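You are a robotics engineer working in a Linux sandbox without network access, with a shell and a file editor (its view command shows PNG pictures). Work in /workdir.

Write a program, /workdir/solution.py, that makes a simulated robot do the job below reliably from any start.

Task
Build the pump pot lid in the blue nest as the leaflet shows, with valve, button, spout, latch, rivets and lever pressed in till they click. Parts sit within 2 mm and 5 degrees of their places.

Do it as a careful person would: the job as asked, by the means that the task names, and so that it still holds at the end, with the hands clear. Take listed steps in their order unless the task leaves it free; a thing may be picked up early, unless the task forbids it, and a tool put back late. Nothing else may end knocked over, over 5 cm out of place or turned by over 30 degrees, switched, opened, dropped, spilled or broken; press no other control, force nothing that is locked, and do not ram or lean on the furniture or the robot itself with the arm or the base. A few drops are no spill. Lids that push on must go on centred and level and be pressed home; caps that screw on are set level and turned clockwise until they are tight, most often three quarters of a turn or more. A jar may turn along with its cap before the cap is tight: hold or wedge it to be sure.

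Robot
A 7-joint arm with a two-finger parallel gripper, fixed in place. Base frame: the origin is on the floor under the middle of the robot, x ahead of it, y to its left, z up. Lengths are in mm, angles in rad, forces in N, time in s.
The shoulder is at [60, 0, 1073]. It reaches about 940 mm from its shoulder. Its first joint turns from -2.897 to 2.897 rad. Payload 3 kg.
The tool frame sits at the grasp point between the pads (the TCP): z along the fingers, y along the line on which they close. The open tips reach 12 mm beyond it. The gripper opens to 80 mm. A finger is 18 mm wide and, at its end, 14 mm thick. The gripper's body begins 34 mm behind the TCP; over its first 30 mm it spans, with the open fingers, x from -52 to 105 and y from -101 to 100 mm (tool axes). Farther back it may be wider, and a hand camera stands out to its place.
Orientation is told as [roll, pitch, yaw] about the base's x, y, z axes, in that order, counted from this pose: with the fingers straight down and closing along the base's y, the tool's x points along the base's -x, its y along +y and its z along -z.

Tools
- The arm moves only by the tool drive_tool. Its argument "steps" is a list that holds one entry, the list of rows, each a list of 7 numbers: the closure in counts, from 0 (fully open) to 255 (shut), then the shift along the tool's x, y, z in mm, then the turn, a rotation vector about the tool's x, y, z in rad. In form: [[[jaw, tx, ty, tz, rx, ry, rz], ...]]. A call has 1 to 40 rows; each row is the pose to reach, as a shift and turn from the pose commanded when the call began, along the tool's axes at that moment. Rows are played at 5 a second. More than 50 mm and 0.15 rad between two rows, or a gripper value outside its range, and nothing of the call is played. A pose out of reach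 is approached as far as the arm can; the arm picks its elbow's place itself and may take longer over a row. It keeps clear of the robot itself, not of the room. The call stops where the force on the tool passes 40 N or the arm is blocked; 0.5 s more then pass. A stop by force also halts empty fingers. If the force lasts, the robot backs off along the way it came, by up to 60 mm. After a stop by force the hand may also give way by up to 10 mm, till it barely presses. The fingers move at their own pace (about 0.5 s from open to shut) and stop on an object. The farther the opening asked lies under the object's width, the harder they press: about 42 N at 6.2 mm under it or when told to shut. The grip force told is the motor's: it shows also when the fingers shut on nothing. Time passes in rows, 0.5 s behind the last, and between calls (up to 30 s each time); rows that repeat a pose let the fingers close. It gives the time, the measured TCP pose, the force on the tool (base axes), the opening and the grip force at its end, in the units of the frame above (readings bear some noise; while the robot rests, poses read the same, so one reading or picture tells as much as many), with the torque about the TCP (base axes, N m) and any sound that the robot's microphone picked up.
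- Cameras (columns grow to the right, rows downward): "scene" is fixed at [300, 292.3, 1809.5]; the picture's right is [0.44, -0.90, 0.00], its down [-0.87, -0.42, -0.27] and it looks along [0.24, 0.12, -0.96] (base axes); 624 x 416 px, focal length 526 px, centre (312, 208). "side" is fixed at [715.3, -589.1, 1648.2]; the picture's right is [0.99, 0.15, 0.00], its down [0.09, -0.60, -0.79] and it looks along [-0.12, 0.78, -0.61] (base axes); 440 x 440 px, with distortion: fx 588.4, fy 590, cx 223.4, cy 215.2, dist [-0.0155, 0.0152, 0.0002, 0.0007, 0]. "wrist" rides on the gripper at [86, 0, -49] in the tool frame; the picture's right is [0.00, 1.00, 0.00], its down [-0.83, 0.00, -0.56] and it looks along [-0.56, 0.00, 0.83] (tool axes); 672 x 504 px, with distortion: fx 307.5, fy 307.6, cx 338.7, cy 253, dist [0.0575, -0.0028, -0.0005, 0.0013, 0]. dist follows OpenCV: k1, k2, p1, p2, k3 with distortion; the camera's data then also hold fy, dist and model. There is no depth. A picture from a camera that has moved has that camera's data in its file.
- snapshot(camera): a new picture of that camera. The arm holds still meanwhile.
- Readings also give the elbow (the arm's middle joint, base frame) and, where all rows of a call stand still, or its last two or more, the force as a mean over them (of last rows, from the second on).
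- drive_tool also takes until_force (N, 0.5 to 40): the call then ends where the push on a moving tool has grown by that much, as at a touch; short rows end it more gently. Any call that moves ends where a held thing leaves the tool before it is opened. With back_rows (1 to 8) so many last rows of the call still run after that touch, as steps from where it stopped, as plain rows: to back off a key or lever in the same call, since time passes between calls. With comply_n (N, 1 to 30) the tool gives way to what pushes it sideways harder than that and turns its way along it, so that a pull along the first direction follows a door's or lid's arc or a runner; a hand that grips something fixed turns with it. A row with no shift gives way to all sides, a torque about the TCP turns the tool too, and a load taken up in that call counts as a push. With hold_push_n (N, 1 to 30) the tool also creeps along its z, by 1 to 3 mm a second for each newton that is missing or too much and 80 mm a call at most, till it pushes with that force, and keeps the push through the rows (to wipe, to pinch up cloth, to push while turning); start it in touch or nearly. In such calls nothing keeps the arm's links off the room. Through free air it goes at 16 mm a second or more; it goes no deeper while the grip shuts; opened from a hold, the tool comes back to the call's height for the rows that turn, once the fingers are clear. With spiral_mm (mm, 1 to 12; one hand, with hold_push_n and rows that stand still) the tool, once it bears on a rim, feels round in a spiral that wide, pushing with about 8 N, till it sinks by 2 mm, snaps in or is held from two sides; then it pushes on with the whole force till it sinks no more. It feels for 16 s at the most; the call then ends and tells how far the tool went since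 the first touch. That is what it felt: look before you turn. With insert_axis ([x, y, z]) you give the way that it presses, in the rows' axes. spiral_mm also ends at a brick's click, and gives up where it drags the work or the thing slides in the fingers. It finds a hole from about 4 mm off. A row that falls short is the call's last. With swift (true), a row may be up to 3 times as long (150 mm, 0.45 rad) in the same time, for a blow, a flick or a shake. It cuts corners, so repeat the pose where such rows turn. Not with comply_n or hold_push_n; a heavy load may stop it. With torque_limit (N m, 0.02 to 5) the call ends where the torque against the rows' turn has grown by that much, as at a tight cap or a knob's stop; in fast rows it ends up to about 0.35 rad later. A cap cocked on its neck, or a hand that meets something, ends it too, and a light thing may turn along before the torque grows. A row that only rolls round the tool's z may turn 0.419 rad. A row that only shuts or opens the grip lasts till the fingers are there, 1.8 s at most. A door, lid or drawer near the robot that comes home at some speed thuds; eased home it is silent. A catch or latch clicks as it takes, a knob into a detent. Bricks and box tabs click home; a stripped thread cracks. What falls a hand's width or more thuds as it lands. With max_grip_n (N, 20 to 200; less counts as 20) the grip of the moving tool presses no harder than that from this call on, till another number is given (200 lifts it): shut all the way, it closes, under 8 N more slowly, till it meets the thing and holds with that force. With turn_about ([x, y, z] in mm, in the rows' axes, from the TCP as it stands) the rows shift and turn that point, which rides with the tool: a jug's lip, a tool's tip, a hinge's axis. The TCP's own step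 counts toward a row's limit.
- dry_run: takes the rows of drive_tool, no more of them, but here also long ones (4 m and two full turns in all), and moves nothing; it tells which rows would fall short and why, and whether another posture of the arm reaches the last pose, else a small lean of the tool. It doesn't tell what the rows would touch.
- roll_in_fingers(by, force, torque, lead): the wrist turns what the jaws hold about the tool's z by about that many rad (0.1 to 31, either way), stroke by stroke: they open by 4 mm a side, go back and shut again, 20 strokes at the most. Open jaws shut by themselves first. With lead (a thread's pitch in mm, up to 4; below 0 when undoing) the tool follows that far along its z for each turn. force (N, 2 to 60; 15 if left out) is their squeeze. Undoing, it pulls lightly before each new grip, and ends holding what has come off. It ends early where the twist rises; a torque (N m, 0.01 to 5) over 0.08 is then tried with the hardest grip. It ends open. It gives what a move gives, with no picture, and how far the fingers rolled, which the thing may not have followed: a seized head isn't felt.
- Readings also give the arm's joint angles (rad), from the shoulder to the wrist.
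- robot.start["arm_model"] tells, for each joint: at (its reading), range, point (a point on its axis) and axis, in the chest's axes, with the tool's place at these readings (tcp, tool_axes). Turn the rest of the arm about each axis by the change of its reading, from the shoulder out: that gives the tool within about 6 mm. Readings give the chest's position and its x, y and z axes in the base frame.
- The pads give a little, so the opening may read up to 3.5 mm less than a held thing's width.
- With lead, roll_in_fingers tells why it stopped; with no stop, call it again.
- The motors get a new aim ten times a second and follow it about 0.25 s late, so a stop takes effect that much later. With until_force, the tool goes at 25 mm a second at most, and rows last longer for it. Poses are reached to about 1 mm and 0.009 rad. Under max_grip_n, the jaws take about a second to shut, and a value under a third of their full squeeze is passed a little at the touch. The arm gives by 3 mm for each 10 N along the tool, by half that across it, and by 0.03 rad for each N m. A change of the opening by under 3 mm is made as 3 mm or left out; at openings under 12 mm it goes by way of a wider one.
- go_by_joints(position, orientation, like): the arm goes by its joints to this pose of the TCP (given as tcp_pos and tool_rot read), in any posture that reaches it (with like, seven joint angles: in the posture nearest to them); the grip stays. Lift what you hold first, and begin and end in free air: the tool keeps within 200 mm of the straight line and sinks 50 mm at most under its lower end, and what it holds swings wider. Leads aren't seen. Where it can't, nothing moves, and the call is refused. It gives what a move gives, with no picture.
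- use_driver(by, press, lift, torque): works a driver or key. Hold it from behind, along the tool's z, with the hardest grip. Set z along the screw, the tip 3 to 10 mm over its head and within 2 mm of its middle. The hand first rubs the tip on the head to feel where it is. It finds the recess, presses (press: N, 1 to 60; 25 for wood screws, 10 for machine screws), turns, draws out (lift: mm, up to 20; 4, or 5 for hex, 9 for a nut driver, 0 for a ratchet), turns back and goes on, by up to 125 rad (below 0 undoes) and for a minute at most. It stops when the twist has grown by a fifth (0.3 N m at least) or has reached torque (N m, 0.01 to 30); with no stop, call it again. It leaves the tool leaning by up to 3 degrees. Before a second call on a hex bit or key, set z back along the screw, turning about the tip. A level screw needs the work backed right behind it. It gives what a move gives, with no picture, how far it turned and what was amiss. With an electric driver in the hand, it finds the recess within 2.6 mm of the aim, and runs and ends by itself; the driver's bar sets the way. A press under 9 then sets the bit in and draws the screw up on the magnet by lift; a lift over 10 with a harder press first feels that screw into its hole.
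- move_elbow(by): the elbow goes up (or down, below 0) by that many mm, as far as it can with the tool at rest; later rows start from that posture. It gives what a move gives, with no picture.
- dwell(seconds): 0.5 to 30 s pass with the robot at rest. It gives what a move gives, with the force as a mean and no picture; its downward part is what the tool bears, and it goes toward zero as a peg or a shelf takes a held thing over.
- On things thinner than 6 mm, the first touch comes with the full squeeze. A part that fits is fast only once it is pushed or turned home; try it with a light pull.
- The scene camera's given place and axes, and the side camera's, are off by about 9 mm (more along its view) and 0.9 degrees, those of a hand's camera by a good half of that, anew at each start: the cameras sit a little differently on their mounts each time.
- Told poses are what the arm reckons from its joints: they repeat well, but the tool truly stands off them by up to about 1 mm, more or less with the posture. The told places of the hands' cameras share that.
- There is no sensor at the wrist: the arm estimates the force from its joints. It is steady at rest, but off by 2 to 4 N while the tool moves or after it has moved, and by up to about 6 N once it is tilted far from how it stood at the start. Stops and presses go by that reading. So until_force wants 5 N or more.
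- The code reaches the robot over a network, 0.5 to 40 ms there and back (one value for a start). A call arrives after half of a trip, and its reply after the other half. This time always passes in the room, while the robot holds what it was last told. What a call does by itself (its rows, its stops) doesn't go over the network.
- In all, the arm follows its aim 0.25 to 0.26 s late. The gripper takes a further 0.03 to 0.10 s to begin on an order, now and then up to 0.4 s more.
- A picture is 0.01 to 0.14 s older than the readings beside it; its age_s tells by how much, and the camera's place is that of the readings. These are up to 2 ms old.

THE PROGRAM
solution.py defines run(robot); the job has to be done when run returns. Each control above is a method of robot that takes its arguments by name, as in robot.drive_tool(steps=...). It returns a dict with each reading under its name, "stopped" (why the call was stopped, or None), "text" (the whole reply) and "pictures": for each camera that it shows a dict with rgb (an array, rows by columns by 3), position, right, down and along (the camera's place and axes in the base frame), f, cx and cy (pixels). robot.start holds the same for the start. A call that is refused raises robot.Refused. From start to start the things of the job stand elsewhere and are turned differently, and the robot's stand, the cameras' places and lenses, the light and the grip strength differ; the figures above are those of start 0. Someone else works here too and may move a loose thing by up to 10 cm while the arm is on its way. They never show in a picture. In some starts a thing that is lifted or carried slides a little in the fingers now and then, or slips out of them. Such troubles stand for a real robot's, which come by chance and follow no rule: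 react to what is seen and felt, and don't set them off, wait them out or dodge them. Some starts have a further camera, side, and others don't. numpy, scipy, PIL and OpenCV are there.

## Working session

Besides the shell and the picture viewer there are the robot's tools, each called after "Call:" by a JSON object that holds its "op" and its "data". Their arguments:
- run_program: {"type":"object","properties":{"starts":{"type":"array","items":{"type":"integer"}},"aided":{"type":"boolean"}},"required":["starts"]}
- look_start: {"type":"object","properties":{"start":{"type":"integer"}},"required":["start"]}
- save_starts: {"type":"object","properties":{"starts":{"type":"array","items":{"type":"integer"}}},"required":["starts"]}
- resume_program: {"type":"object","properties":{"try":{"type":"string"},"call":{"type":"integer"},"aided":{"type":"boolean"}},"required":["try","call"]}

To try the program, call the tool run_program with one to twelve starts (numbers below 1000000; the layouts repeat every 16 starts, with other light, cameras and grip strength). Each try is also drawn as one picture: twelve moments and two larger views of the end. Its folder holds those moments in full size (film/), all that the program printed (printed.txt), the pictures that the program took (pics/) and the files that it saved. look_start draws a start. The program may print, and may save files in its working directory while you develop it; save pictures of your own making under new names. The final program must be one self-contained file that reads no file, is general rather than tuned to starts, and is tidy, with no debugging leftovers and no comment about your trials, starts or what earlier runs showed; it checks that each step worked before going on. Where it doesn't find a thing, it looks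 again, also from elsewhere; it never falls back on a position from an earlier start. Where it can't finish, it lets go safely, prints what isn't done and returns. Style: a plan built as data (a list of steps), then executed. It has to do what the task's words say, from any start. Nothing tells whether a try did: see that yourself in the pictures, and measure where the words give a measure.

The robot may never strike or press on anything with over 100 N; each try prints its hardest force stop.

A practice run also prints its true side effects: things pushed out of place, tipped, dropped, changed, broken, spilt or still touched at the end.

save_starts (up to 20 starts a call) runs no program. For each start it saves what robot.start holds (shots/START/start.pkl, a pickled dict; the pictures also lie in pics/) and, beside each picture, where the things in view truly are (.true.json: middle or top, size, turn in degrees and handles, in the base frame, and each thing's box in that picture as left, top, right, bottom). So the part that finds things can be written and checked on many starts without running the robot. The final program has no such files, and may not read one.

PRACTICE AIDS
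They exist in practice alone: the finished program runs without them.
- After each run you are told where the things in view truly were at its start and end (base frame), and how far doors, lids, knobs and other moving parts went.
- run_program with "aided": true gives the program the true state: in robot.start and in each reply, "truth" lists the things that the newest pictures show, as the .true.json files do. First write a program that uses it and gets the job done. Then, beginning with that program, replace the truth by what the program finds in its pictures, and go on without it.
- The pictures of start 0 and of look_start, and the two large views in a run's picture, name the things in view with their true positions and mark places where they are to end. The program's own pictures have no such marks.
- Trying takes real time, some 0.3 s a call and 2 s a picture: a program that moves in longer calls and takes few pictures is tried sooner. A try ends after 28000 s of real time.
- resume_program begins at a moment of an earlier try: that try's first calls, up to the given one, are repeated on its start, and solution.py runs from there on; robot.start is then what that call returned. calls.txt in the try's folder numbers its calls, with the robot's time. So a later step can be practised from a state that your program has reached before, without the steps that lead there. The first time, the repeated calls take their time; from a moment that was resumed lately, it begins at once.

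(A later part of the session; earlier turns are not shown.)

```bash
cd /workdir/dev; cat p70_plan.py
```

```text
# ---------------------------------------------------------------------------
# Choosing how to hold a part and where to set it down
# ---------------------------------------------------------------------------

JAW_GAP = 3.2
HAND_ROOM = 125
TOPPLE, OVERTURN, DRAW_BACK = 0.364, 2.0, 55.0
EASY, HARD = 2.0, 5.0
STROKE, STROKE_SIDES = np.arange(-40, 45, 2.0), np.arange(-6, 6.1, 1.0)
SHOVING_TIPS = ((0, 0), (30, 22), (30, -22), (76, 45), (76, -45))  # the opening, and where along y the tip then is
PAD_SPOTS = np.array([(x, 0.0, z) for x in np.arange(-9, 9.1, 1.5) for z in np.arange(-4, 17.1, 1.0)])


def patch(a, b, c=None):
    """Points on the line from a to b, or on the rectangle that c adds to it."""
    points = line_points(a, b, 6 if c is not None else 12)
    return points if c is None else np.vstack([points + step for step in line_points(a, c, 5) - a])


def across(diameter, z0, z1, surcharge=0.0, gap=JAW_GAP):
    return Y, diameter, patch((0, 0, z0), (0, 0, z1)), surcharge, gap


def end_to_end(z0, z1, half):
    z = (z0 + z1) / 2
    return Z, z1 - z0, patch((-half, -half, z), (half, -half, z), (-half, half, z)), 0.8


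def wall(degrees):
    out = polar(1, math.radians(degrees))
    return out, 3.0, patch(50.3 * out + 44 * Z, 50.3 * out + 57 * Z), 0.0, 5.5


# For each part: the closing direction, the width, where the pads may bear (halfway between them), a surcharge,
# and the gap that the open fingers leave on either side if it isn't the usual one.
GRIPS = {
    HOUSING: [wall(0), wall(120), wall(240)],
    VALVE: [across(18, 1, 11), across(9, -9.5, -4, 1.0), end_to_end(-10, 12.7, 2.5)],
    SPRING: [across(33, 16, 31)],
    BELLOWS: [across(56, 26, 39)],
    BUTTON: [across(50, 4, 18), end_to_end(-7, 21.7, 6)],
    COVER: [(polar(1, angle), 58.8, patch(14 * Z, 28 * Z), 0.0) for angle in np.arange(8) * math.pi / 8],
    RIVET: [across(13, 0.5, 8.2), across(6, -12.5, -8, 1.2, 2.25), end_to_end(-14.1, 10.1, 1.5),
            *((unit(Y + skew * Z), 15.3, patch((0, 0, 3), (0, 0, 5.5)), HARD)
              for skew in (-1.2, -0.8, -0.45, 0.45, 0.8, 1.2))],
    LEVER: [(Y, 29.7, patch((0, -7.35, 1.5), (0, -7.35, 10)), 0.0), (X, 15, patch((0, 0, 1), (0, 0, 12)), 0.3),
            (Z, 9.4, patch((-3, -21, 5.5), (3, -21, 5.5), (-3, -12, 5.5)), 0.8), end_to_end(-9, 13.9, 2.5),
            *((way, 30, patch(1.5 * Z - 7.5 * way, 10 * Z - 7.5 * way), 0.4)
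              for way in unit([(0.16, 1, 0), (-0.16, 1, 0)]))],
    LATCH: [(X, 24, patch((0, -0.5, 2.5), (0, 9, 2.5), (0, -0.5, 11)), 0.0),
            (Y, 13.7, patch((-8, 4.4, 2.5), (8, 4.4, 2.5), (-8, 4.4, 10.5)), 0.2),
            (X, 19.8, patch((0, -2, -24), (0, -2, -12), (0, 2, -24)), 0.8),
            (Z, 40, patch((-8, 0, -6.8), (8, 0, -6.8), (-8, 2.5, -6.8)), 0.9)],
    SPOUT: [(X, 22, patch((0, -1, 1), (0, 16, 1), (0, -1, 11)), 0.0),
            (Y, 33, patch((-5, 7.5, 1), (5, 7.5, 1), (-5, 7.5, 11)), 0.1),
            *((Z, 12, patch((5.5 * side, 1, 6), (5.5 * side, 15, 6), (10.5 * side, 1, 6)), 0.7) for side in (-1, 1)),
            *((Z, 12, patch((5 * side, -4.5, 6), (7.5 * side, -3.5, 6), (4 * side, -7, 6)), 1.0) for side in (-1, 1))],
}


class Hold:
    """One direction of the fingers on a part, with the spots of the pads that may bear on it."""

    def __init__(self, closing, approach, width, bearing_points, surcharge, gap=JAW_GAP):
        centre = bearing_points.mean(0)
        self.tool = pose(np.array([np.cross(closing, approach), closing, approach]).T, centre)
        self.width, self.opening = width, width + 2 * gap
        on_pad = apply(inverse(self.tool), bearing_points)[None] + PAD_SPOTS[:, None]
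        cover = (ramp(np.abs(on_pad[..., 0]), 9.0, 6.0) * ramp(np.abs(on_pad[..., 2] - 3.0), 8.8, 6.0)).mean(1)
        enough = cover > 0.003
        self.spots, cover = PAD_SPOTS[enough], cover[enough]
        self.costs = (surcharge + 2.0 * (1 - cover) ** 2 + 0.002 * ((self.spots - 3 * Z) ** 2).sum(1)
                      + (cover < 0.33) * (HARD - 1 + 1.5 * np.log(0.33 / cover)))
        self.least = self.costs.min(initial=np.inf)


def holds_for(grips):
    holds = []
    for closing, *details in grips:
        first = unit(np.cross(closing, Y if abs(closing[2]) > 0.9 else np.cross(closing, Z)))
        for angle in np.radians(np.arange(0, 360, 5)):
            holds += [Hold(side * closing, apply(turn(closing * angle), first), *details) for side in (-1, 1)]
    return holds


@functools.cache
def holds_of(part):
    return holds_for(GRIPS[part])


def clutches(part, where):
    """Grips of last resort, level across the part in any direction; it may turn between the fingers."""
    for closing in circle_points(1, 0, 24)[:12] @ where[:3, :3]:
        along = (part.skin - part.middle) @ closing
        centre = part.middle + closing * (along.min() + along.max()) / 2
        yield closing, np.ptp(along), patch(centre - 2 * where[2, :3], centre + 2 * where[2, :3]), HARD + 2


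def alike(part, where):
    """The poses that look the same as this one; a round part that lies gets its y level."""
    if not part.round:
        return [where]
    if abs(where[2, 2]) > 0.8:
        return [where @ turn(Z * angle) for angle in angles(18)]
    return [where @ turn(Z * bearing(-where[2, :2]))]


class Terrain:
    """Heights of everything on the bench, at 1 mm, widened by margins for the fingers and for the hand."""

    def __init__(self, bench, things):
        self.to_map = shift(-WORK_AREA[0][0], -WORK_AREA[1][0]) @ inverse(bench.jig.pose)
        heights = cv2.resize(bench.foreign, None, fx=CELL, fy=CELL)
        for thing in things:
            x, y, z = apply(self.to_map @ thing.pose, thing.part.crust).T
            cells = tuple(np.clip(np.rint(at), 0, size - 1).astype(int) for at, size in zip((y, x), heights.shape))
            np.maximum.at(heights, cells, z.astype(np.float32))
        self.tight, self.easy, self.wide = (cv2.dilate(heights, disc(margin * CELL)) for margin in (1, 3, 7))

    def clearance(self, heights, tool, points, spots=np.zeros((1, 3))):
        """How high the tool's points stay over the heights, with the tool set back by each of the spots."""
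        frame = self.to_map @ tool
        x, y, z = (np.float32(along)[None] - np.float32(back)[:, None]
                   for along, back in zip(apply(frame, points).T, frame[:3, :3] @ spots.T))
        return (z - cv2.remap(heights, x, y, cv2.INTER_NEAREST, borderMode=cv2.BORDER_REPLICATE)).min(1).astype(float)

    def hand_clearance(self, tool, opening):
        return min(self.clearance(self.wide, tool, points)[0] for points in (HAND_BODY, finger_points(opening)))


@dataclasses.dataclass(eq=False)
class Berth:
    """A place for a part, on a fixture or on the bare bench; entry, slack and tips are as for a step of the plan."""
    pose: np.ndarray
    base: Thing = None
    entry: float = 0.0
    slack: float = 0.0
    tips: bool = False


@dataclasses.dataclass
class Move:
    """The part is let go short of the target by so much, and the fingers draw back by so much before they rise."""
    cost: float
    hold: Hold
    tool: np.ndarray
    source: np.ndarray
    berth: Berth
    target: np.ndarray
    short: float
    back: float = 0.0


class Planner:
    """Plans the next move of one thing."""

    def __init__(self, bench, arm, thing, to_come=(), without=()):
        self.bench, self.arm, self.thing, self.part = bench, arm, thing, thing.part
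        self.others = [other for other in (*bench.things, *to_come) if other not in (thing, *without)]
        self.terrain = Terrain(bench, self.others)
        self.memory = {}

    def last_resorts(self):
        return holds_for(clutches(self.part, alike(self.part, self.thing.pose)[0])) if self.part.peg else []

    def margin(self, tool):
        """How easily the arm comes down to this pose (rad); 0 if its wrist would meet something there."""
        margin, joints, wrist = self.arm.model.posture(tool)
        under_wrist = (wrist[:, None] + circle_points(45, -58)).reshape(-1, 3)
        if margin < 0.1 or self.terrain.clearance(self.terrain.wide, np.eye(4), under_wrist)[0] < 10:
            return 0.0
        return min(margin, self.arm.model.solve(raised(tool, 120), joints).margin + 0.05)

    def end_costs(self, hold, where, slack):
        """For each spot of the hold, what it costs to have the part in the fingers there, and how short it stays."""
        key = (hold, where.tobytes(), slack)
        if key not in self.memory:
            self.memory[key] = self._end_costs(hold, where @ hold.tool, slack)
        return self.memory[key]

    def _end_costs(self, hold, tool, slack):
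        terrain, never = self.terrain, (np.full(len(hold.spots), np.inf), np.zeros(len(hold.spots)))
        fingers = np.vstack([finger_points(hold.opening), finger_points(hold.width)])
        tips = terrain.clearance(terrain.tight, tool, fingers, hold.spots)
        usual = hold.spots[np.argmin(hold.costs + 20 * (tips + slack < 0.0) + (tips + slack < 1.0))]
        hand, close = (terrain.clearance(heights, tool, HAND_BODY, usual[None]) - (hold.spots - usual) @ tool[2, :3]
                       for heights in (terrain.wide, terrain.easy))
        short = np.clip(np.maximum(1.8 - tips, 8.0 - hand), 0.0, slack)
        tips, hand = tips + short, hand + short
        free = (tips >= 0.0) & (close + short >= 1.0)
        if not free.any():
            return never
        tool = tool @ shift(-usual)
        margin = self.margin(tool)
        if margin < 0.1:
            return never
        roomy = terrain.clearance(terrain.easy, tool, fingers, hold.spots) + short >= 0.5
        failures = sum(norm(tool[:3, 3] - other[:3, 3]) < 15 and tool[:3, 2] @ other[:3, 2] > 0.97
                       and abs(tool[:3, 1] @ other[:3, 1]) > 0.94 for other in self.bench.mishaps)
        tightness = 0.5 * ~roomy + 0.4 * ramp(tips, 1.8, 1.0) + 1.0 * (tips < 1.0) + 0.5 * ramp(hand, 12.0, 4.0)
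        strain = 1.5 * ramp(margin, 0.5, 0.1) ** 2 + 0.03 * abs(self.arm.model.split(tool)[1] - self.arm.yaw)
        costs = 0.8 * failures + 0.06 * short + tightness + strain + 4.0 * (hand < 4.0)
        return np.where(free, costs, np.inf), short

    def has_room(self, hold, spot, where):
        """Whether the open fingers can come down on the part, and shut on it, without meeting it elsewhere."""
        tool = hold.tool @ shift(-hold.spots[spot])
        points = apply(inverse(tool), self.part.skin)
        if points[:, 2].min() < -30 or finger_shape(hold.width).distance(points).min() < -0.8:
            return False
        passing = (points - np.array([0, 5, 10, 16, 24])[:, None, None] * (where @ tool)[2, :3]).reshape(-1, 3)
        passing = passing[np.abs(passing[:, 1]) > hold.opening / 2 - 1.2]
        return (finger_shape(hold.opening).distance(passing) > 1.0).all()

    def move_between(self, source, berths, limit=HARD):
        """The best single move from the source pose to one of the berths that costs less than the limit, or None."""
        sources = [(None, where) for where in alike(self.part, source)]
        targets = [(berth, where) for berth in berths for where in alike(self.part, berth.pose)]
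        holds, options = holds_of(self.part), []
        if limit > HARD + 2 and all(berth.base is None for berth in berths):
            holds = holds + self.last_resorts
        for hold in (hold for hold in holds if hold.least < limit):
            ends = [[(berth, where) for berth, where in poses
                     if where[2, :3] @ hold.tool[:3, 2] < -0.42 and abs(where[2, :3] @ hold.tool[:3, 1]) < 0.55]
                    for poses in (sources, targets)]
            if all(ends):
                leans = [min(1 + where[2, :3] @ hold.tool[:3, 2] + 2 * (where[2, :3] @ hold.tool[:3, 1]) ** 2
                             for _, where in end) for end in ends]
                options.append((3.0 * sum(leans), hold, *ends))
        best = None
        for lean_cost, hold, starts, stops in sorted(options, key=lambda option: option[0] + option[1].least):
            if lean_cost + hold.least > limit - 0.1:
                break
            taking = np.array([self.end_costs(hold, where, 0.0)[0] for _, where in starts])
            if (lean_cost + hold.costs + taking).min() >= limit:
                continue
            giving, short = np.stack([self.end_costs(hold, where, berth.slack) for berth, where in stops], 1)
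            total = lean_cost + hold.costs + taking.min(0) + giving.min(0)
            for spot in np.argsort(total)[:np.count_nonzero(total < limit)]:
                if self.has_room(hold, spot, starts[0][1]):
                    limit, start, stop = total[spot], taking[:, spot].argmin(), giving[:, spot].argmin()
                    best = Move(limit, hold, hold.tool @ shift(-hold.spots[spot]), starts[start][1], *stops[stop],
                                short[stop, spot])
                    break
        return best

    def free_places(self, shunned):
        """Bare places, away from the bench's edges, the jig and the shunned things; the handiest first."""
        bench = self.bench
        heights = cv2.resize(self.terrain.tight, bench.room.shape[::-1])
        room = np.minimum(bench.room, depth_in(heights < 2))
        from_nest = np.linalg.norm(bench.grid - bench.jig.pose[:3, 3], axis=-1)
        bother = 0.25 * np.abs(bench.distance - 560) + 0.03 * np.linalg.norm(bench.grid - self.thing.middle, axis=-1)
        merit = 200 + np.minimum(room - self.part.radius, 90) + np.minimum(bench.inland, 140) - bother
        merit[(room < self.part.radius + 22) | (from_nest < NEST_ROOM + 10) | (bench.distance > 760)] = 0
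        for other in shunned:
            apart = np.linalg.norm((bench.grid - other.middle)[..., :2], axis=-1)
            merit[apart < self.part.radius + other.part.radius + HAND_ROOM + 5] = 0
        return [bench.grid[cell] for cell in peaks(merit, 70 / CELL, 0, 4)]

    def move_aside(self, goals=(), onward_limit=HARD, limit=HARD, shunned=()):
        """A move to a bare place from which one of the goals, if any are given, can be reached.

        A peg that is to lie on another side is let go a little before it does, as the hand can't lean that far.
        """
        part, up = self.part, self.thing.pose[2, :3]
        best, least = None, np.inf
        rests = sorted(part.rests, key=lambda rest: -rest[2, :3] @ up)
        for place, rest in itertools.product(self.free_places(shunned), rests):
            laid, slack = rest, 1.5
            if rest is not rests[0] and part.peg:
                laid, slack = part.laid(rest @ align(unit(rest[2, :3] + TOPPLE * up), rest[2, :3])), 8.0
            for yaw in [0.0] if part.round and abs(rest[2, 2]) > 0.9 else angles(12):
                berth = Berth(level(*place, yaw) @ laid, slack=slack)
                move = self.move_between(self.thing.pose, [berth], min(limit, least))
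                onward = move and goals and self.move_between(level(*place, yaw) @ rest, goals,
                                                              min(onward_limit, least - move.cost))
                if onward or move and not goals:
                    best, least = move, move.cost + (onward.cost if onward else 0.0)
            if best is not None:
                break
        return best

    def turn_over(self):
        """A move that pinches the upturned cover's skirt and lets it go on its rim, leaning so as to fall upright."""
        source, places, moves = self.thing.pose, self.free_places(()), []
        for out, way, side, lean in itertools.product(circle_points(1, 0, 6), (-1, 1), (-1, 1), (0.7, 1.05)):
            approach, down = (apply(turn(out * way * angle), Z) for angle in (lean, OVERTURN))
            hold = Hold(side * out, approach, 2.7, patch(53.7 * out + Z, 53.7 * out + 2 * Z), 0.0, 4.5)
            depths = apply(hold.tool, finger_points(hold.width))[:, 2].max() - hold.spots @ hold.tool[2, :3]
            taking = np.where(depths < 6.5, hold.costs + self.end_costs(hold, source, 0.0)[0], np.inf)
            for place, yaw in itertools.product(places, angles(12)) if taking.min() < np.inf else ():
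                berth = Berth(level(*place, yaw) @ self.part.laid(align(-down, Z)), slack=15.0)
                giving, short = self.end_costs(hold, berth.pose, berth.slack)
                spot = np.argmin(taking + giving)
                tool = hold.tool @ shift(-hold.spots[spot])
                drawn_back = raised(berth.pose, short[spot]) @ tool @ shift(0, 0, -DRAW_BACK)
                if giving[spot] + taking[spot] < np.inf and self.terrain.hand_clearance(drawn_back, hold.opening) > 8:
                    moves.append(Move(giving[spot] + taking[spot], hold, tool, source, berth, berth.pose, short[spot],
                                      DRAW_BACK))
        return min(moves, key=lambda move: move.cost, default=None)

    def best_move(self, seats, sockets, limit):
        """Straight to a seat if that is easy; else by way of the rack or of a bare place. None if there is no way."""
        where, goals = self.thing.pose, seats + sockets
        if self.part is COVER and where[2, 2] < 0:
            return self.turn_over()
        cramped = min(map(self.thing.gap_to, self.others)) < 40
        far_out = norm((where[:3, 3] - self.bench.shoulder)[:2]) > 770
        move = (self.move_between(where, seats, EASY) or self.move_between(where, sockets)
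                or self.move_between(where, seats) or self.move_aside(goals, HARD - 0.6, limit)
                or self.move_between(where, goals, HARD + 0.8) or self.move_aside(goals, HARD + 0.3, limit))
        if move is None and (cramped or far_out):
            move = self.move_aside(limit=limit)
        if move is None and limit > HARD:
            move = self.move_between(where, goals, limit) or self.move_aside(goals, limit - 1, limit)
        return move

    def strokes(self, tool, opening, own):
        """The level strokes of the fingers through this pose that begin beside the thing and meet nothing else.

        Each comes as its first and last pose and how far it passes beside the given one.
        """
        terrain, fingers = self.terrain, finger_points(opening)
        for way, aside in itertools.product(circle_points(1, 0, 4), STROKE_SIDES):
            way = apply(turn(Z * bearing(tool[:3, 1])), way)
            offsets = STROKE[:, None] * way + aside * np.cross(Z, way)
            spots = -offsets @ tool[:3, :3]
            first = np.argmax(own.clearance(own.easy, tool, fingers, spots) < 1) - 1
            free = terrain.clearance(terrain.tight, tool, fingers, spots[first:]) > 0.5
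            if first >= 0 and free[:5].all():
                free &= terrain.clearance(terrain.easy, tool, HAND_BODY, spots[first:]) > 1
                last = first + np.argmin(np.append(free, False)) - 1
                if last > first + 3:
                    yield shift(offsets[first]) @ tool, shift(offsets[last]) @ tool, abs(aside)

    def best_shove(self):
        """The stroke of a fingertip that would sweep the thing farthest into the open, and the opening; or None."""
        bench, terrain, own = self.bench, self.terrain, Terrain(self.bench, [self.thing])
        centre, floor = self.thing.skin.mean(0), self.thing.skin[:, 2].min()
        room = np.minimum(depth_in(cv2.resize(terrain.tight, bench.room.shape[::-1]) < floor - bench.top + 4), 35)
        room[bench.inland < 50] = 0
        best, most = None, 4.0
        for yaw, lean, (opening, tip) in itertools.product(angles(24), (0.0, 0.5, -0.5, 0.7, 0.9, -0.9), SHOVING_TIPS):
            tool = tool_pose((0, 0, 0), bearing(bench.jig.pose[:3, 0]) + yaw, lean)
            x, y, _ = centre - apply(tool, (0, tip, TIP))
            tool = shift(x, y, floor + 3 - apply(tool, finger_points(opening))[:, 2].min()) @ tool
            if best and abs(lean) > 0.6 or self.arm.model.posture(tool).margin < 0.25:
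                continue
            for first, last, aside in self.strokes(tool, opening, own):
                ahead = room[bench.cells(line_points(centre, centre + 0.8 * (last - first)[:3, 3], 20))]
                gain = ahead[np.argmax(np.append(ahead[2:] < 3, True))] - ahead[0]
                failures = sum(norm((last - other)[:3, 3]) < 20 for other in bench.mishaps)
                merit = (gain - 0.6 * aside - 4 * abs(lean)) * 0.4 ** failures
                if merit > most and min(self.margin(first), self.margin(last)) > 0.15:
                    best, most = (first, last, opening), merit
        return best
```

```bash
cd /workdir/dev; cat p85_worker.py; cat p90_main.py
```

```text
# ---------------------------------------------------------------------------
# Handling a part
# ---------------------------------------------------------------------------

HOVER = 50.0
TOUCH = 8.0
SOFT_GRIP, FIRM_GRIP = 20, 200
SLIDES = (-3.0, -1.5, 1.5, 3.0, 4.5, 6.0, 8.0)
TIPS = [turn(axis * angle) for axis, angle in ((X, 0.05), (X, -0.05), (Y, 0.06), (Y, -0.06))]
PECKS = (0 * X, 0 * X, X, -X, Y, -Y, 2 * X, -2 * X)


class Handler(Scout):
    """Takes a part, carries it and sets it down. held is the load's pose in the tool's frame."""

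    def take(self, thing, move):
        arm, part = self.arm, thing.part
        self.travel(move.source @ move.tool, HOVER, move.hold.opening)
        view, others = self.snap(), self.bench.solids(thing)
        if len(view.visible(part.shape, move.source, view.in_the_way(others, thing.middle, part.radius))) > 20:
            seen = fit([view], part, move.source, (0.3, 0.3, 0.2, 0.003, 0.003, 0.01), others, (3, 2))
            score = edge_match([view], part, seen, others)
            say(" hover", view.number, score, difference(seen, move.source)[:3])  #dbg
            keep(view, "hover", [(part, seen)])  #dbg
            if score < 0.35:
                self.bench.mirages.append(Thing(part, move.source))
                raise Trouble(f"the {part.name} isn't where it was")
            move.source = seen
        grip = move.source @ move.tool
        if not (arm.move(raised(grip, 8), until_force=TOUCH + 2) and arm.move(grip, step=2.5, until_force=TOUCH)):
            if arm.at[2, 3] > grip[2, 3] + 1.5:
                self.bench.mishaps.append(grip)
                raise Trouble(f"the fingers met something at the {part.name}")
        arm.set_jaws(0, max_grip_n=SOFT_GRIP if part in (SPRING, BELLOWS) else FIRM_GRIP)
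        say(" grip", arm.opening, move.hold.width, difference(arm.at, grip)[:3])  #dbg
        if not max(0.8, move.hold.width - 4.5) < arm.opening < move.hold.width + 1.5:
            arm.set_jaws(move.hold.opening)
            self.bench.mishaps.append(grip)
            raise Trouble(f"the fingers didn't get the {part.name}")
        self.bench.parts.remove(thing)
        self.load, self.width, arm.emptied = thing, arm.opening, False
        self.held = shift(apply(inverse(arm.at), grip[:3, 3]) * (1, 0, 1)) @ inverse(move.tool)
        arm.rise(15, until_force=20)
        key = (id(thing), move.berth.base and move.berth.base.part.name)  #dbg
        self.drop_at = RNG.uniform(0, 1.15) if key not in DROPPED and RNG.uniform() < INJECT else None  #dbg
        self.drop_at is None or DROPPED.add(key)  #dbg

    def let_go(self, where, opening, back=0.0):
        """Opens the fingers and lifts them clear; the load is then expected at this pose."""
        self.load.pose = where
        self.bench.parts.append(self.load)
        self.load = None
        self.arm.set_jaws(opening)
        if back:
            self.arm.move(self.arm.aim @ shift(0, 0, -back), step=20.0)
        self.arm.rise(35, until_force=20)

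    def see_load(self, view, move):
        """Measures how the load sits in the fingers, where it may have tipped, or slid downward at any time.

        A slide along the line of sight doesn't show, nor does the tipping of a peg that is seen end on.
        """
        part, guess = self.load.part, view.tool @ self.held
        if not self.holding():
            raise Trouble(f"the {part.name} slipped out")
        sight = unit(apply(guess, part.middle) - view.eye)
        ways = [-Z] + [way for way in [-guess[:3, :3] @ move.source[2, :3]] if way[2] > -0.9]
        ways = [way for way in ways + [unit(sum(ways))] * (len(ways) - 1) if abs(way @ sight) < 0.8]
        end_on = abs(guess[:3, 2] @ sight) > 0.9
        spread = (0.4, 0.3, 0.4, 0.03, 0.02, 0.01) if not end_on else (0.4, 0.3, 0.4, 0.008, 0.008, 0.01)
        tipped = [view.tool @ tip @ self.held for tip in TIPS if not end_on]
        slid = [shift(way * length) @ guess for way in ways for length in SLIDES]
        seen, score = best_fit([view], part, [guess, *tipped, *slid], spread, pivot=view.tool)
        if score < 0.6:
            guesses = [seen, *(shift(way * length) @ where for way in ways for length in SLIDES for where in tipped)]
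            seen, score = best_fit([view], part, guesses, spread, pivot=view.tool)
        say(" load", view.number, score, difference(seen, guess)[:3], rotvec(inverse(view.tool) @ seen @ inverse(self.held)), "err", self.err(part, seen))  #dbg
        if score > 0.35:
            self.held = inverse(view.tool) @ seen
        elif move.berth.base is not None:
            keep(view, "aim", [(part, seen)])  #dbg
            raise Trouble(f"the {part.name} sits askew in the fingers")

    def aim(self, move):
        """The load's goal, measured from here."""
        view, base, part = self.snap(), move.berth.base, self.load.part
        self.see_load(view, move)
        load = view.tool @ self.held
        if base is None:
            keep(view, "aim", [(part, load)])  #dbg
            return move.target
        others = [*self.bench.solids(base), (part.shape, load)]
        seen = fit([view], base.part, base.pose, (0.4, 0.4, 0.2, 0.002, 0.002, 0.004), others, (3, 2, 2))
        say(" base", edge_match([view], base.part, seen, others), difference(seen, base.pose))  #dbg
        keep(view, "aim", [(part, load), (base.part, seen)])  #dbg
        return seen @ inverse(base.pose) @ move.target

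    def lower(self, move):
        """Lowers the load into its berth and gives its pose there."""
        arm, berth, target = self.arm, move.berth, move.target

        def tool_at(height):
            return raised(target, height) @ inverse(self.held)

        def is_in():
            height = (arm.at @ self.held)[2, 3] - target[2, 3]
            return berth.base is None or height < max(move.short + 2.5, min(berth.entry - 3, 6))

        for peck in PECKS[:None if berth.tips else 2]:
            for _ in range(3):
                self.travel(tool_at(move.short), berth.entry + 16 - move.short)
                self.drop_at is None or self.inject(shift(0, 0, -8) @ arm.aim)  #dbg
                target = self.aim(move)
                if norm(difference(tool_at(berth.entry + 16), arm.aim) * (1, 1, 0, 60, 60, 60)) < 3:
                    break
            target = shift(arm.at[:3, :3] @ peck * (1, 1, 0)) @ target
            if arm.move(tool_at(berth.entry + 8), until_force=TOUCH):
                tip = -Z * self.load.part.peg
                onward = shift((apply(target, tip) - apply(arm.at @ self.held, tip)) * (1, 1, 0))
                if arm.move(onward @ tool_at(berth.entry + 3), step=2.5, until_force=TOUCH):
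                    say(" near", onward[:2, 3], (apply(arm.at @ self.held, tip) - apply(target, tip))[:2])  #dbg
                    arm.move(onward @ tool_at(move.short - 1.5 * (move.short == 0)), step=2.5, until_force=TOUCH)
            say(" down", difference(arm.at, tool_at(0))[:3], arm.force, LOG[-1][-1])  #dbg
            if not self.holding():
                raise Trouble(f"the {self.load.part.name} slipped out")
            if not is_in() and not berth.tips:
                arm.feel_in(4)
                say(" FEEL", difference(arm.at, tool_at(0))[:3], arm.force, [l[-40:] for l in LOG[-1][-1]])  #dbg
            if is_in():
                return target
            arm.move(tool_at(berth.entry + 16), until_force=20)
        self.bench.mishaps.append(tool_at(move.short))
        raise Trouble(f"the {self.load.part.name} doesn't go in")

    def put_back(self, move):
        """Sets the load down where it came from; if it has fallen, it is expected under the hand."""
        where, part, rack = move.source, self.load.part, self.bench.rack
        if self.holding():
            with contextlib.suppress(Trouble):
                if self.bench.in_rack(self.load):
                    socket = Berth(where, rack, part.peg - part.proud)
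                    self.lower(dataclasses.replace(move, berth=socket, target=where, short=0))
                else:
                    self.travel(where @ inverse(self.held), part.peg + 15)
            self.arm.move(raised(where, 0.5) @ inverse(self.held), step=3.0, until_force=TOUCH)
        if not self.holding():
            below = apply(self.arm.at @ self.held, part.middle)
            where = level(*below[:2], self.bench.height(below)) @ part.rests[0]
        self.let_go(where, move.hold.opening)

    def carry(self, thing, move, forces=()):
        """Takes the thing to the move's berth and presses it in with these forces; True if it got there."""
        say(" move", thing.part.name, move.cost, "w", move.hold.width, "lean", *[round(math.degrees(math.acos(min(1, -(w @ move.tool)[2, 2]))) * np.sign((w @ move.tool)[2, 0])) for w in (move.source, move.target)], "short", move.short, move.berth.base.part.name.upper() if move.berth.base else "ASIDE")  #dbg
        try:
            self.take(thing, move)
            target = self.lower(move)
        except Trouble as trouble:
            print(f"Trying again, as {trouble}.")
            say("TROUBLE", trouble)  #dbg
            if self.load is not None:
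                self.put_back(move)
            return False
        if forces and move.short < 1.5 and self.arm.at[2, 2] < -0.95:
            self.arm.press(forces)
            say(" pressed", (self.arm.at @ self.held)[2, 3] - target[2, 3])  #dbg
        self.let_go(target, move.hold.opening, move.back)
        return True

    def shove(self, thing):
        """Sweeps the thing out of a tight place with a fingertip and finds it again; False if there is no way to."""
        arm, stroke = self.arm, Planner(self.bench, self.arm, thing).best_shove()
        say("SHOVE", thing.part.name, apply(inverse(self.bench.jig.pose), thing.middle), stroke and (stroke[2], (stroke[1] - stroke[0])[:3, 3].round().tolist(), round(math.degrees(math.acos(min(1, -stroke[0][2, 2]))))))  #dbg
        if stroke is None:
            return False
        first, last, opening = stroke
        self.bench.mishaps.append(last)
        self.travel(first, HOVER, opening)
        if arm.move(raised(first, 8), until_force=TOUCH + 2) and arm.move(first, step=2.5, until_force=TOUCH):
            arm.move(last, step=3.0, until_force=TOUCH + 2)
            say(" shoved", (arm.at - first)[:3, 3], arm.force, LOG[-1][-1])  #dbg
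            thing.pose = shift(0.8 * (arm.at - first)[:3, 3] * (1, 1, 0)) @ thing.pose
            arm.move(shift(3 * unit((first - last)[:3, 3])) @ arm.aim)
        arm.rise(HOVER, until_force=20)
        self.locate(thing)
        return True

    def push(self, thing, forces):
        """Presses on the thing's top with the fingertips: shut, or on the cover open to the width of its collar."""
        arm, opening = self.arm, 52 if thing.part is COVER else 0
        top = apply(thing.pose, thing.part.crown) + Z * TIP
        terrain = Terrain(self.bench, [other for other in self.bench.things if other is not thing])

        def ease(tool):
            fingers = terrain.clearance(terrain.easy, tool, finger_points(opening))[0]
            hand = terrain.clearance(terrain.wide, tool, HAND_BODY)[0]
            return min(fingers, 4) + min(hand, 10) - 0.1 * abs(arm.model.split(tool)[1] - arm.yaw)

        heading = bearing(top - arm.model.shoulder)
        tool = max((tool_pose(top, heading + yaw) for yaw in np.arange(-1.5, 3.0, 0.1)), key=ease)
        self.travel(tool, 22, opening)
        if arm.move(raised(tool, 12), until_force=TOUCH):
            arm.move(raised(tool, -1.5), step=2.5, until_force=TOUCH)
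        say(" touch", thing.part.name, arm.at[2, 3] - top[2], arm.force, LOG[-1][-1])  #dbg
        arm.press(forces)
        say(" pushed", arm.at[2, 3] - top[2], arm.force)  #dbg
        arm.move(raised(tool, 30))


# ---------------------------------------------------------------------------
# Building
# ---------------------------------------------------------------------------

FIRM, LIGHT = (12, 19, 25, 30, 33, 36), (12, 16)
TRIES, SHOVES = 12, 4


class Builder(Handler):
    def __init__(self, robot):
        super().__init__(robot)
        self.clicked = []

    def spare_clicks(self):
        """How many more parts were heard to click in, and not to pop out, than have been built in."""
        return self.arm.clicks - self.arm.pops - len(self.clicked)

    def sockets(self, thing):
        """The free holes of the rack in which this thing could stand, unless it stands in one."""
        bench, part = self.bench, thing.part
        others = [other for other in bench.parts if other is not thing]
        return [Berth(socket, bench.rack, part.peg - part.proud, 7.0) for socket in bench.sockets(part)
                if not bench.in_rack(thing) and all(other.distance(socket[None, :3, 3])[0] > 8 for other in others)]

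    def choose_move(self, thing, seats):
        """What to move next, and how: the thing toward a seat or the rack, or first a neighbour that is in the way."""
        bench = self.bench
        near = sorted((other for other in bench.parts if other is not thing and thing.gap_to(other) < HAND_ROOM
                       and not bench.in_rack(other)), key=thing.gap_to)
        for limit, (count, mover) in itertools.product((HARD, 3 * HARD), enumerate([thing, *near])):
            move = Planner(bench, self.arm, thing, without=near[:count]).best_move(seats, self.sockets(thing), limit)
            if move and mover is not thing:
                self.locate(mover)
                move = Planner(bench, self.arm, mover).move_aside(limit=limit, shunned=[thing])
            if move:
                return mover, move
        return None

    def next_move(self, thing, seats):
        """As choose_move, but a thing that the fingers can't get is first shoved to where they can."""
        if sum(norm(mishap[:3, 3] - thing.middle) < 25 for mishap in self.bench.mishaps) > 2:
            self.shove(thing)
        for _ in range(SHOVES):
            choice = self.choose_move(thing, seats)
            if choice:
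                return choice
            if not self.shove(thing):
                break
        self.bench.mirages.append(Thing(thing.part, thing.pose))
        self.dump(f"noway{SHOTS[0]}")  #dbg
        raise Trouble(f"there is no way to take the {thing.part.name}")

    def is_ready(self, thing, steps):
        """Whether the thing is out of the way and will be easy to build in when its turn comes."""
        bench, seats, to_come = self.bench, {JIG: self.bench.jig.pose}, []
        if thing.part.sockets and bench.rack:
            return bench.in_rack(thing)
        if thing.gap_to(bench.jig) < 8:
            return False
        for step in steps:
            seats[step.part] = seats[step.base] @ step.seat
            if step.part is thing.part:
                break
            to_come.append(Thing(step.part, seats[step.part]))
        return bench.from_nest(thing) > NEST_ROOM or bool(Planner(bench, self.arm, thing, to_come).move_between(
            thing.pose, [Berth(seats[thing.part], slack=10)], EASY))

    def stage(self, thing, steps):
        """Brings the thing to the rack or to a bare place, as far as there is a way."""
        for _ in range(TRIES):
            self.locate(thing)
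            if self.is_ready(thing, steps):
                return
            self.carry(*self.next_move(thing, []))

    def prepare(self, steps):
        """Stands the pegs in the rack and clears the nest, while there is still room for the hand to lean."""
        bench = self.bench
        for part, count in collections.Counter(step.part for step in steps).items():
            for _ in range(count - sum(thing.part is part for thing in bench.parts)):
                with contextlib.suppress(Trouble):
                    bench.parts.append(self.search(part, bench.jig.middle))
        for _ in range(2):
            for thing in sorted(bench.parts, key=lambda thing: (-thing.part.radius, bench.from_nest(thing))):
                with contextlib.suppress(Trouble):
                    if not self.is_ready(thing, steps):
                        self.stage(thing, steps)
        self.dump("prepared")  #dbg

    def settle_lid(self):
        """Presses the lid back down in the nest; a push on the spout's bracket can tip it."""
        for thing in self.clicked:
            if thing.part is BUTTON:
                self.push(thing, LIGHT)

    def misfit(self, thing, seat, heights=(0, 2.5, 5, 8)):
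        """Looks for the thing at these heights over its seat; gives its offset sideways and upward, and its match."""
        bench, part, base = self.bench, thing.part, seat.base
        views = [self.look(thing.middle, 140 + part.radius, lean) for lean in (0.0, 0.6)]
        others = bench.solids(base)
        under = fit(views, base.part, base.pose, (0.4, 0.4, 0.2, 0.002, 0.002, 0.004), others, (3, 2, 2))
        goal = under @ inverse(base.pose) @ seat.pose
        guesses = [raised(goal, height) for height in heights]
        seen, score = best_fit(views, part, guesses, (1, 1, 1, 0.02, 0.02, 0.03), bench.solids(thing))
        off = difference(seen, goal)
        say(" SEATED", part.name, views[0].number, score, "base", edge_match(views, base.part, under, others), off[:3], "tilt", math.degrees(tilt(seen)), "yaw", off[5] * 57.3, "err", self.err(part, seen))  #dbg
        for view in views: keep(view, "seated", [(part, seen), (base.part, under)])  #dbg
        thing.pose = seen @ inverse(goal) @ seat.pose
        return norm(off[:2]) + part.radius * tilt(seen) / 3, off[2], score

    def finish(self, thing, seat, step):
        """Pushes the thing home if it needs that; True if it then sits as it should."""
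        if step.clicks:
            if self.spare_clicks() < 1 and step.part is not SPOUT:
                self.push(thing, FIRM)
            if self.spare_clicks() < 1:
                return False
            with contextlib.suppress(Trouble):
                if self.misfit(thing, seat, heights=[0])[2] < 0.3:
                    self.measure(thing)
            return norm(difference(thing.pose, seat.pose)[:3]) < 12
        beside, above, score = self.misfit(thing, seat)
        if thing.part is COVER and (above > 1.8 or beside > 2.2):
            self.push(thing, LIGHT)
            beside, above, score = self.misfit(thing, seat)
        return score > 0.4 and beside < 2.6 and above < 2.2

    def advance(self, thing, seat, step):
        """Makes the next move toward the thing's seat, or clears that of a stray part; True once it sits there."""
        for other in [other for other in self.bench.parts if other is not thing]:
            if other.gap_to(Thing(thing.part, seat.pose)) < 1.5:
                self.locate(other)
                self.carry(*self.next_move(other, []))
                return False
        self.locate(thing)
        mover, move = self.next_move(thing, [seat])
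        if move.berth is not seat:
            self.carry(mover, move)
            return False
        if self.carry(thing, move, FIRM if step.clicks else ()) and self.finish(thing, seat, step):
            return True
        if step.part in (LATCH, SPOUT):
            self.settle_lid()
        return False

    def build(self, step):
        bench = self.bench
        base = next(thing for thing in bench.fixtures if thing.part is step.base)
        seat = Berth(base.pose @ step.seat, base, step.entry, step.slack, step.tips)
        bench.due = {step.part: [seat.pose]}
        if all(thing.part is not step.part for thing in bench.parts):
            bench.parts.append(self.search(step.part, bench.jig.middle))
        thing = min((thing for thing in bench.parts if thing.part is step.part), key=bench.from_nest)
        setbacks = 0
        for _ in range(TRIES):
            try:
                if self.advance(thing, seat, step):
                    break
            except Trouble as trouble:
                say("SETBACK", trouble)  #dbg
                setbacks += 1
                if setbacks > 2:
                    raise
                self.check(other for other in bench.parts if other is not thing and thing.gap_to(other) < HAND_ROOM)
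        else:
            raise Trouble(f"the {step.part.name} won't go in")
        yaw = bearing((seat if step.part.round else thing).pose[:3, 0])
        thing.pose = level(*thing.pose[:2, 3], seat.pose[2, 3], yaw)
        bench.parts.remove(thing)
        bench.fixtures.append(thing)
        if step.clicks:
            self.clicked.append(thing)

    def secure(self):
        """Presses the clicked parts in again, the latest first, if one of them was heard to come loose."""
        for thing in self.clicked[::-1] * 2:
            if self.spare_clicks() < 0 and thing.part not in (SPOUT, VALVE):
                self.push(thing, FIRM)
        if self.spare_clicks() < 0:
            raise Trouble("a part has come loose again")

    def withdraw(self):
        """Sets down what the fingers hold and takes the hand well clear."""
        if self.load is not None:
            self.arm.move(raised(self.arm.aim, self.bench.top - self.arm.at[2, 3]), step=5.0, until_force=TOUCH)
            self.let_go(self.arm.at @ self.held, self.arm.opening + 2 * JAW_GAP)
        self.arm.rise(max(0.0, BENCH_HEIGHT + 260 - self.arm.at[2, 3]), until_force=20)


# ---------------------------------------------------------------------------
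# The plan
# ---------------------------------------------------------------------------

@dataclasses.dataclass
class Step:
    """A part, what it goes on and where; how far it goes in, and how far short of that it may be let go.

    tips tells that the seat juts out of the nest, so that pressing beside its hole would tip the lid.
    """
    part: Part
    base: Part
    seat: np.ndarray
    entry: float
    slack: float = 0.0
    clicks: bool = False
    tips: bool = False


PLAN = [
    Step(HOUSING, JIG, shift(0, 0, 12), entry=19),
    Step(VALVE, HOUSING, shift(0, 0, 28.5), entry=10, clicks=True),
    Step(SPRING, HOUSING, shift(0, 0, 18), entry=23, slack=2),
    Step(BELLOWS, HOUSING, shift(0, 0, 18), entry=33, slack=2),
    Step(BUTTON, HOUSING, shift(0, 0, 58.6), entry=7, clicks=True),
    Step(LATCH, HOUSING, shift(0, 58.3, 53.6), entry=21, slack=10, clicks=True, tips=True),
    Step(SPOUT, HOUSING, shift(0, -81, 38), entry=24.8, clicks=True, tips=True),
    Step(COVER, HOUSING, shift(0, 0, 50.8), entry=24),
    *(Step(RIVET, COVER, shift(*place, 11.6), entry=12.5, slack=5, clicks=True) for place in RIVET_PLACES),
    Step(LEVER, COVER, shift(42, 0, 11.8), entry=7.2, clicks=True),
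]


def run(robot):
    builder, to_do = Builder(robot), list(PLAN)
    try:
        builder.locate_jig()
        builder.calibrate()
        builder.survey([step.part for step in PLAN])
        builder.prepare(PLAN)
        while to_do:
            builder.build(to_do[0])
            builder.secure()
            del to_do[0]
        print("The lid is built.")
    except (Trouble, robot.Refused) as trouble:
        print(f"Stopped, as {trouble}. Not done: {', '.join(step.part.name for step in to_do)}.")
    finally:  #dbg
        builder.dump("end")  #dbg
        open("log.txt", "w").write("\n".join(" ".join(map(str, row)) for row in LOG))  #dbg
    with contextlib.suppress(robot.Refused):
        builder.withdraw()
```

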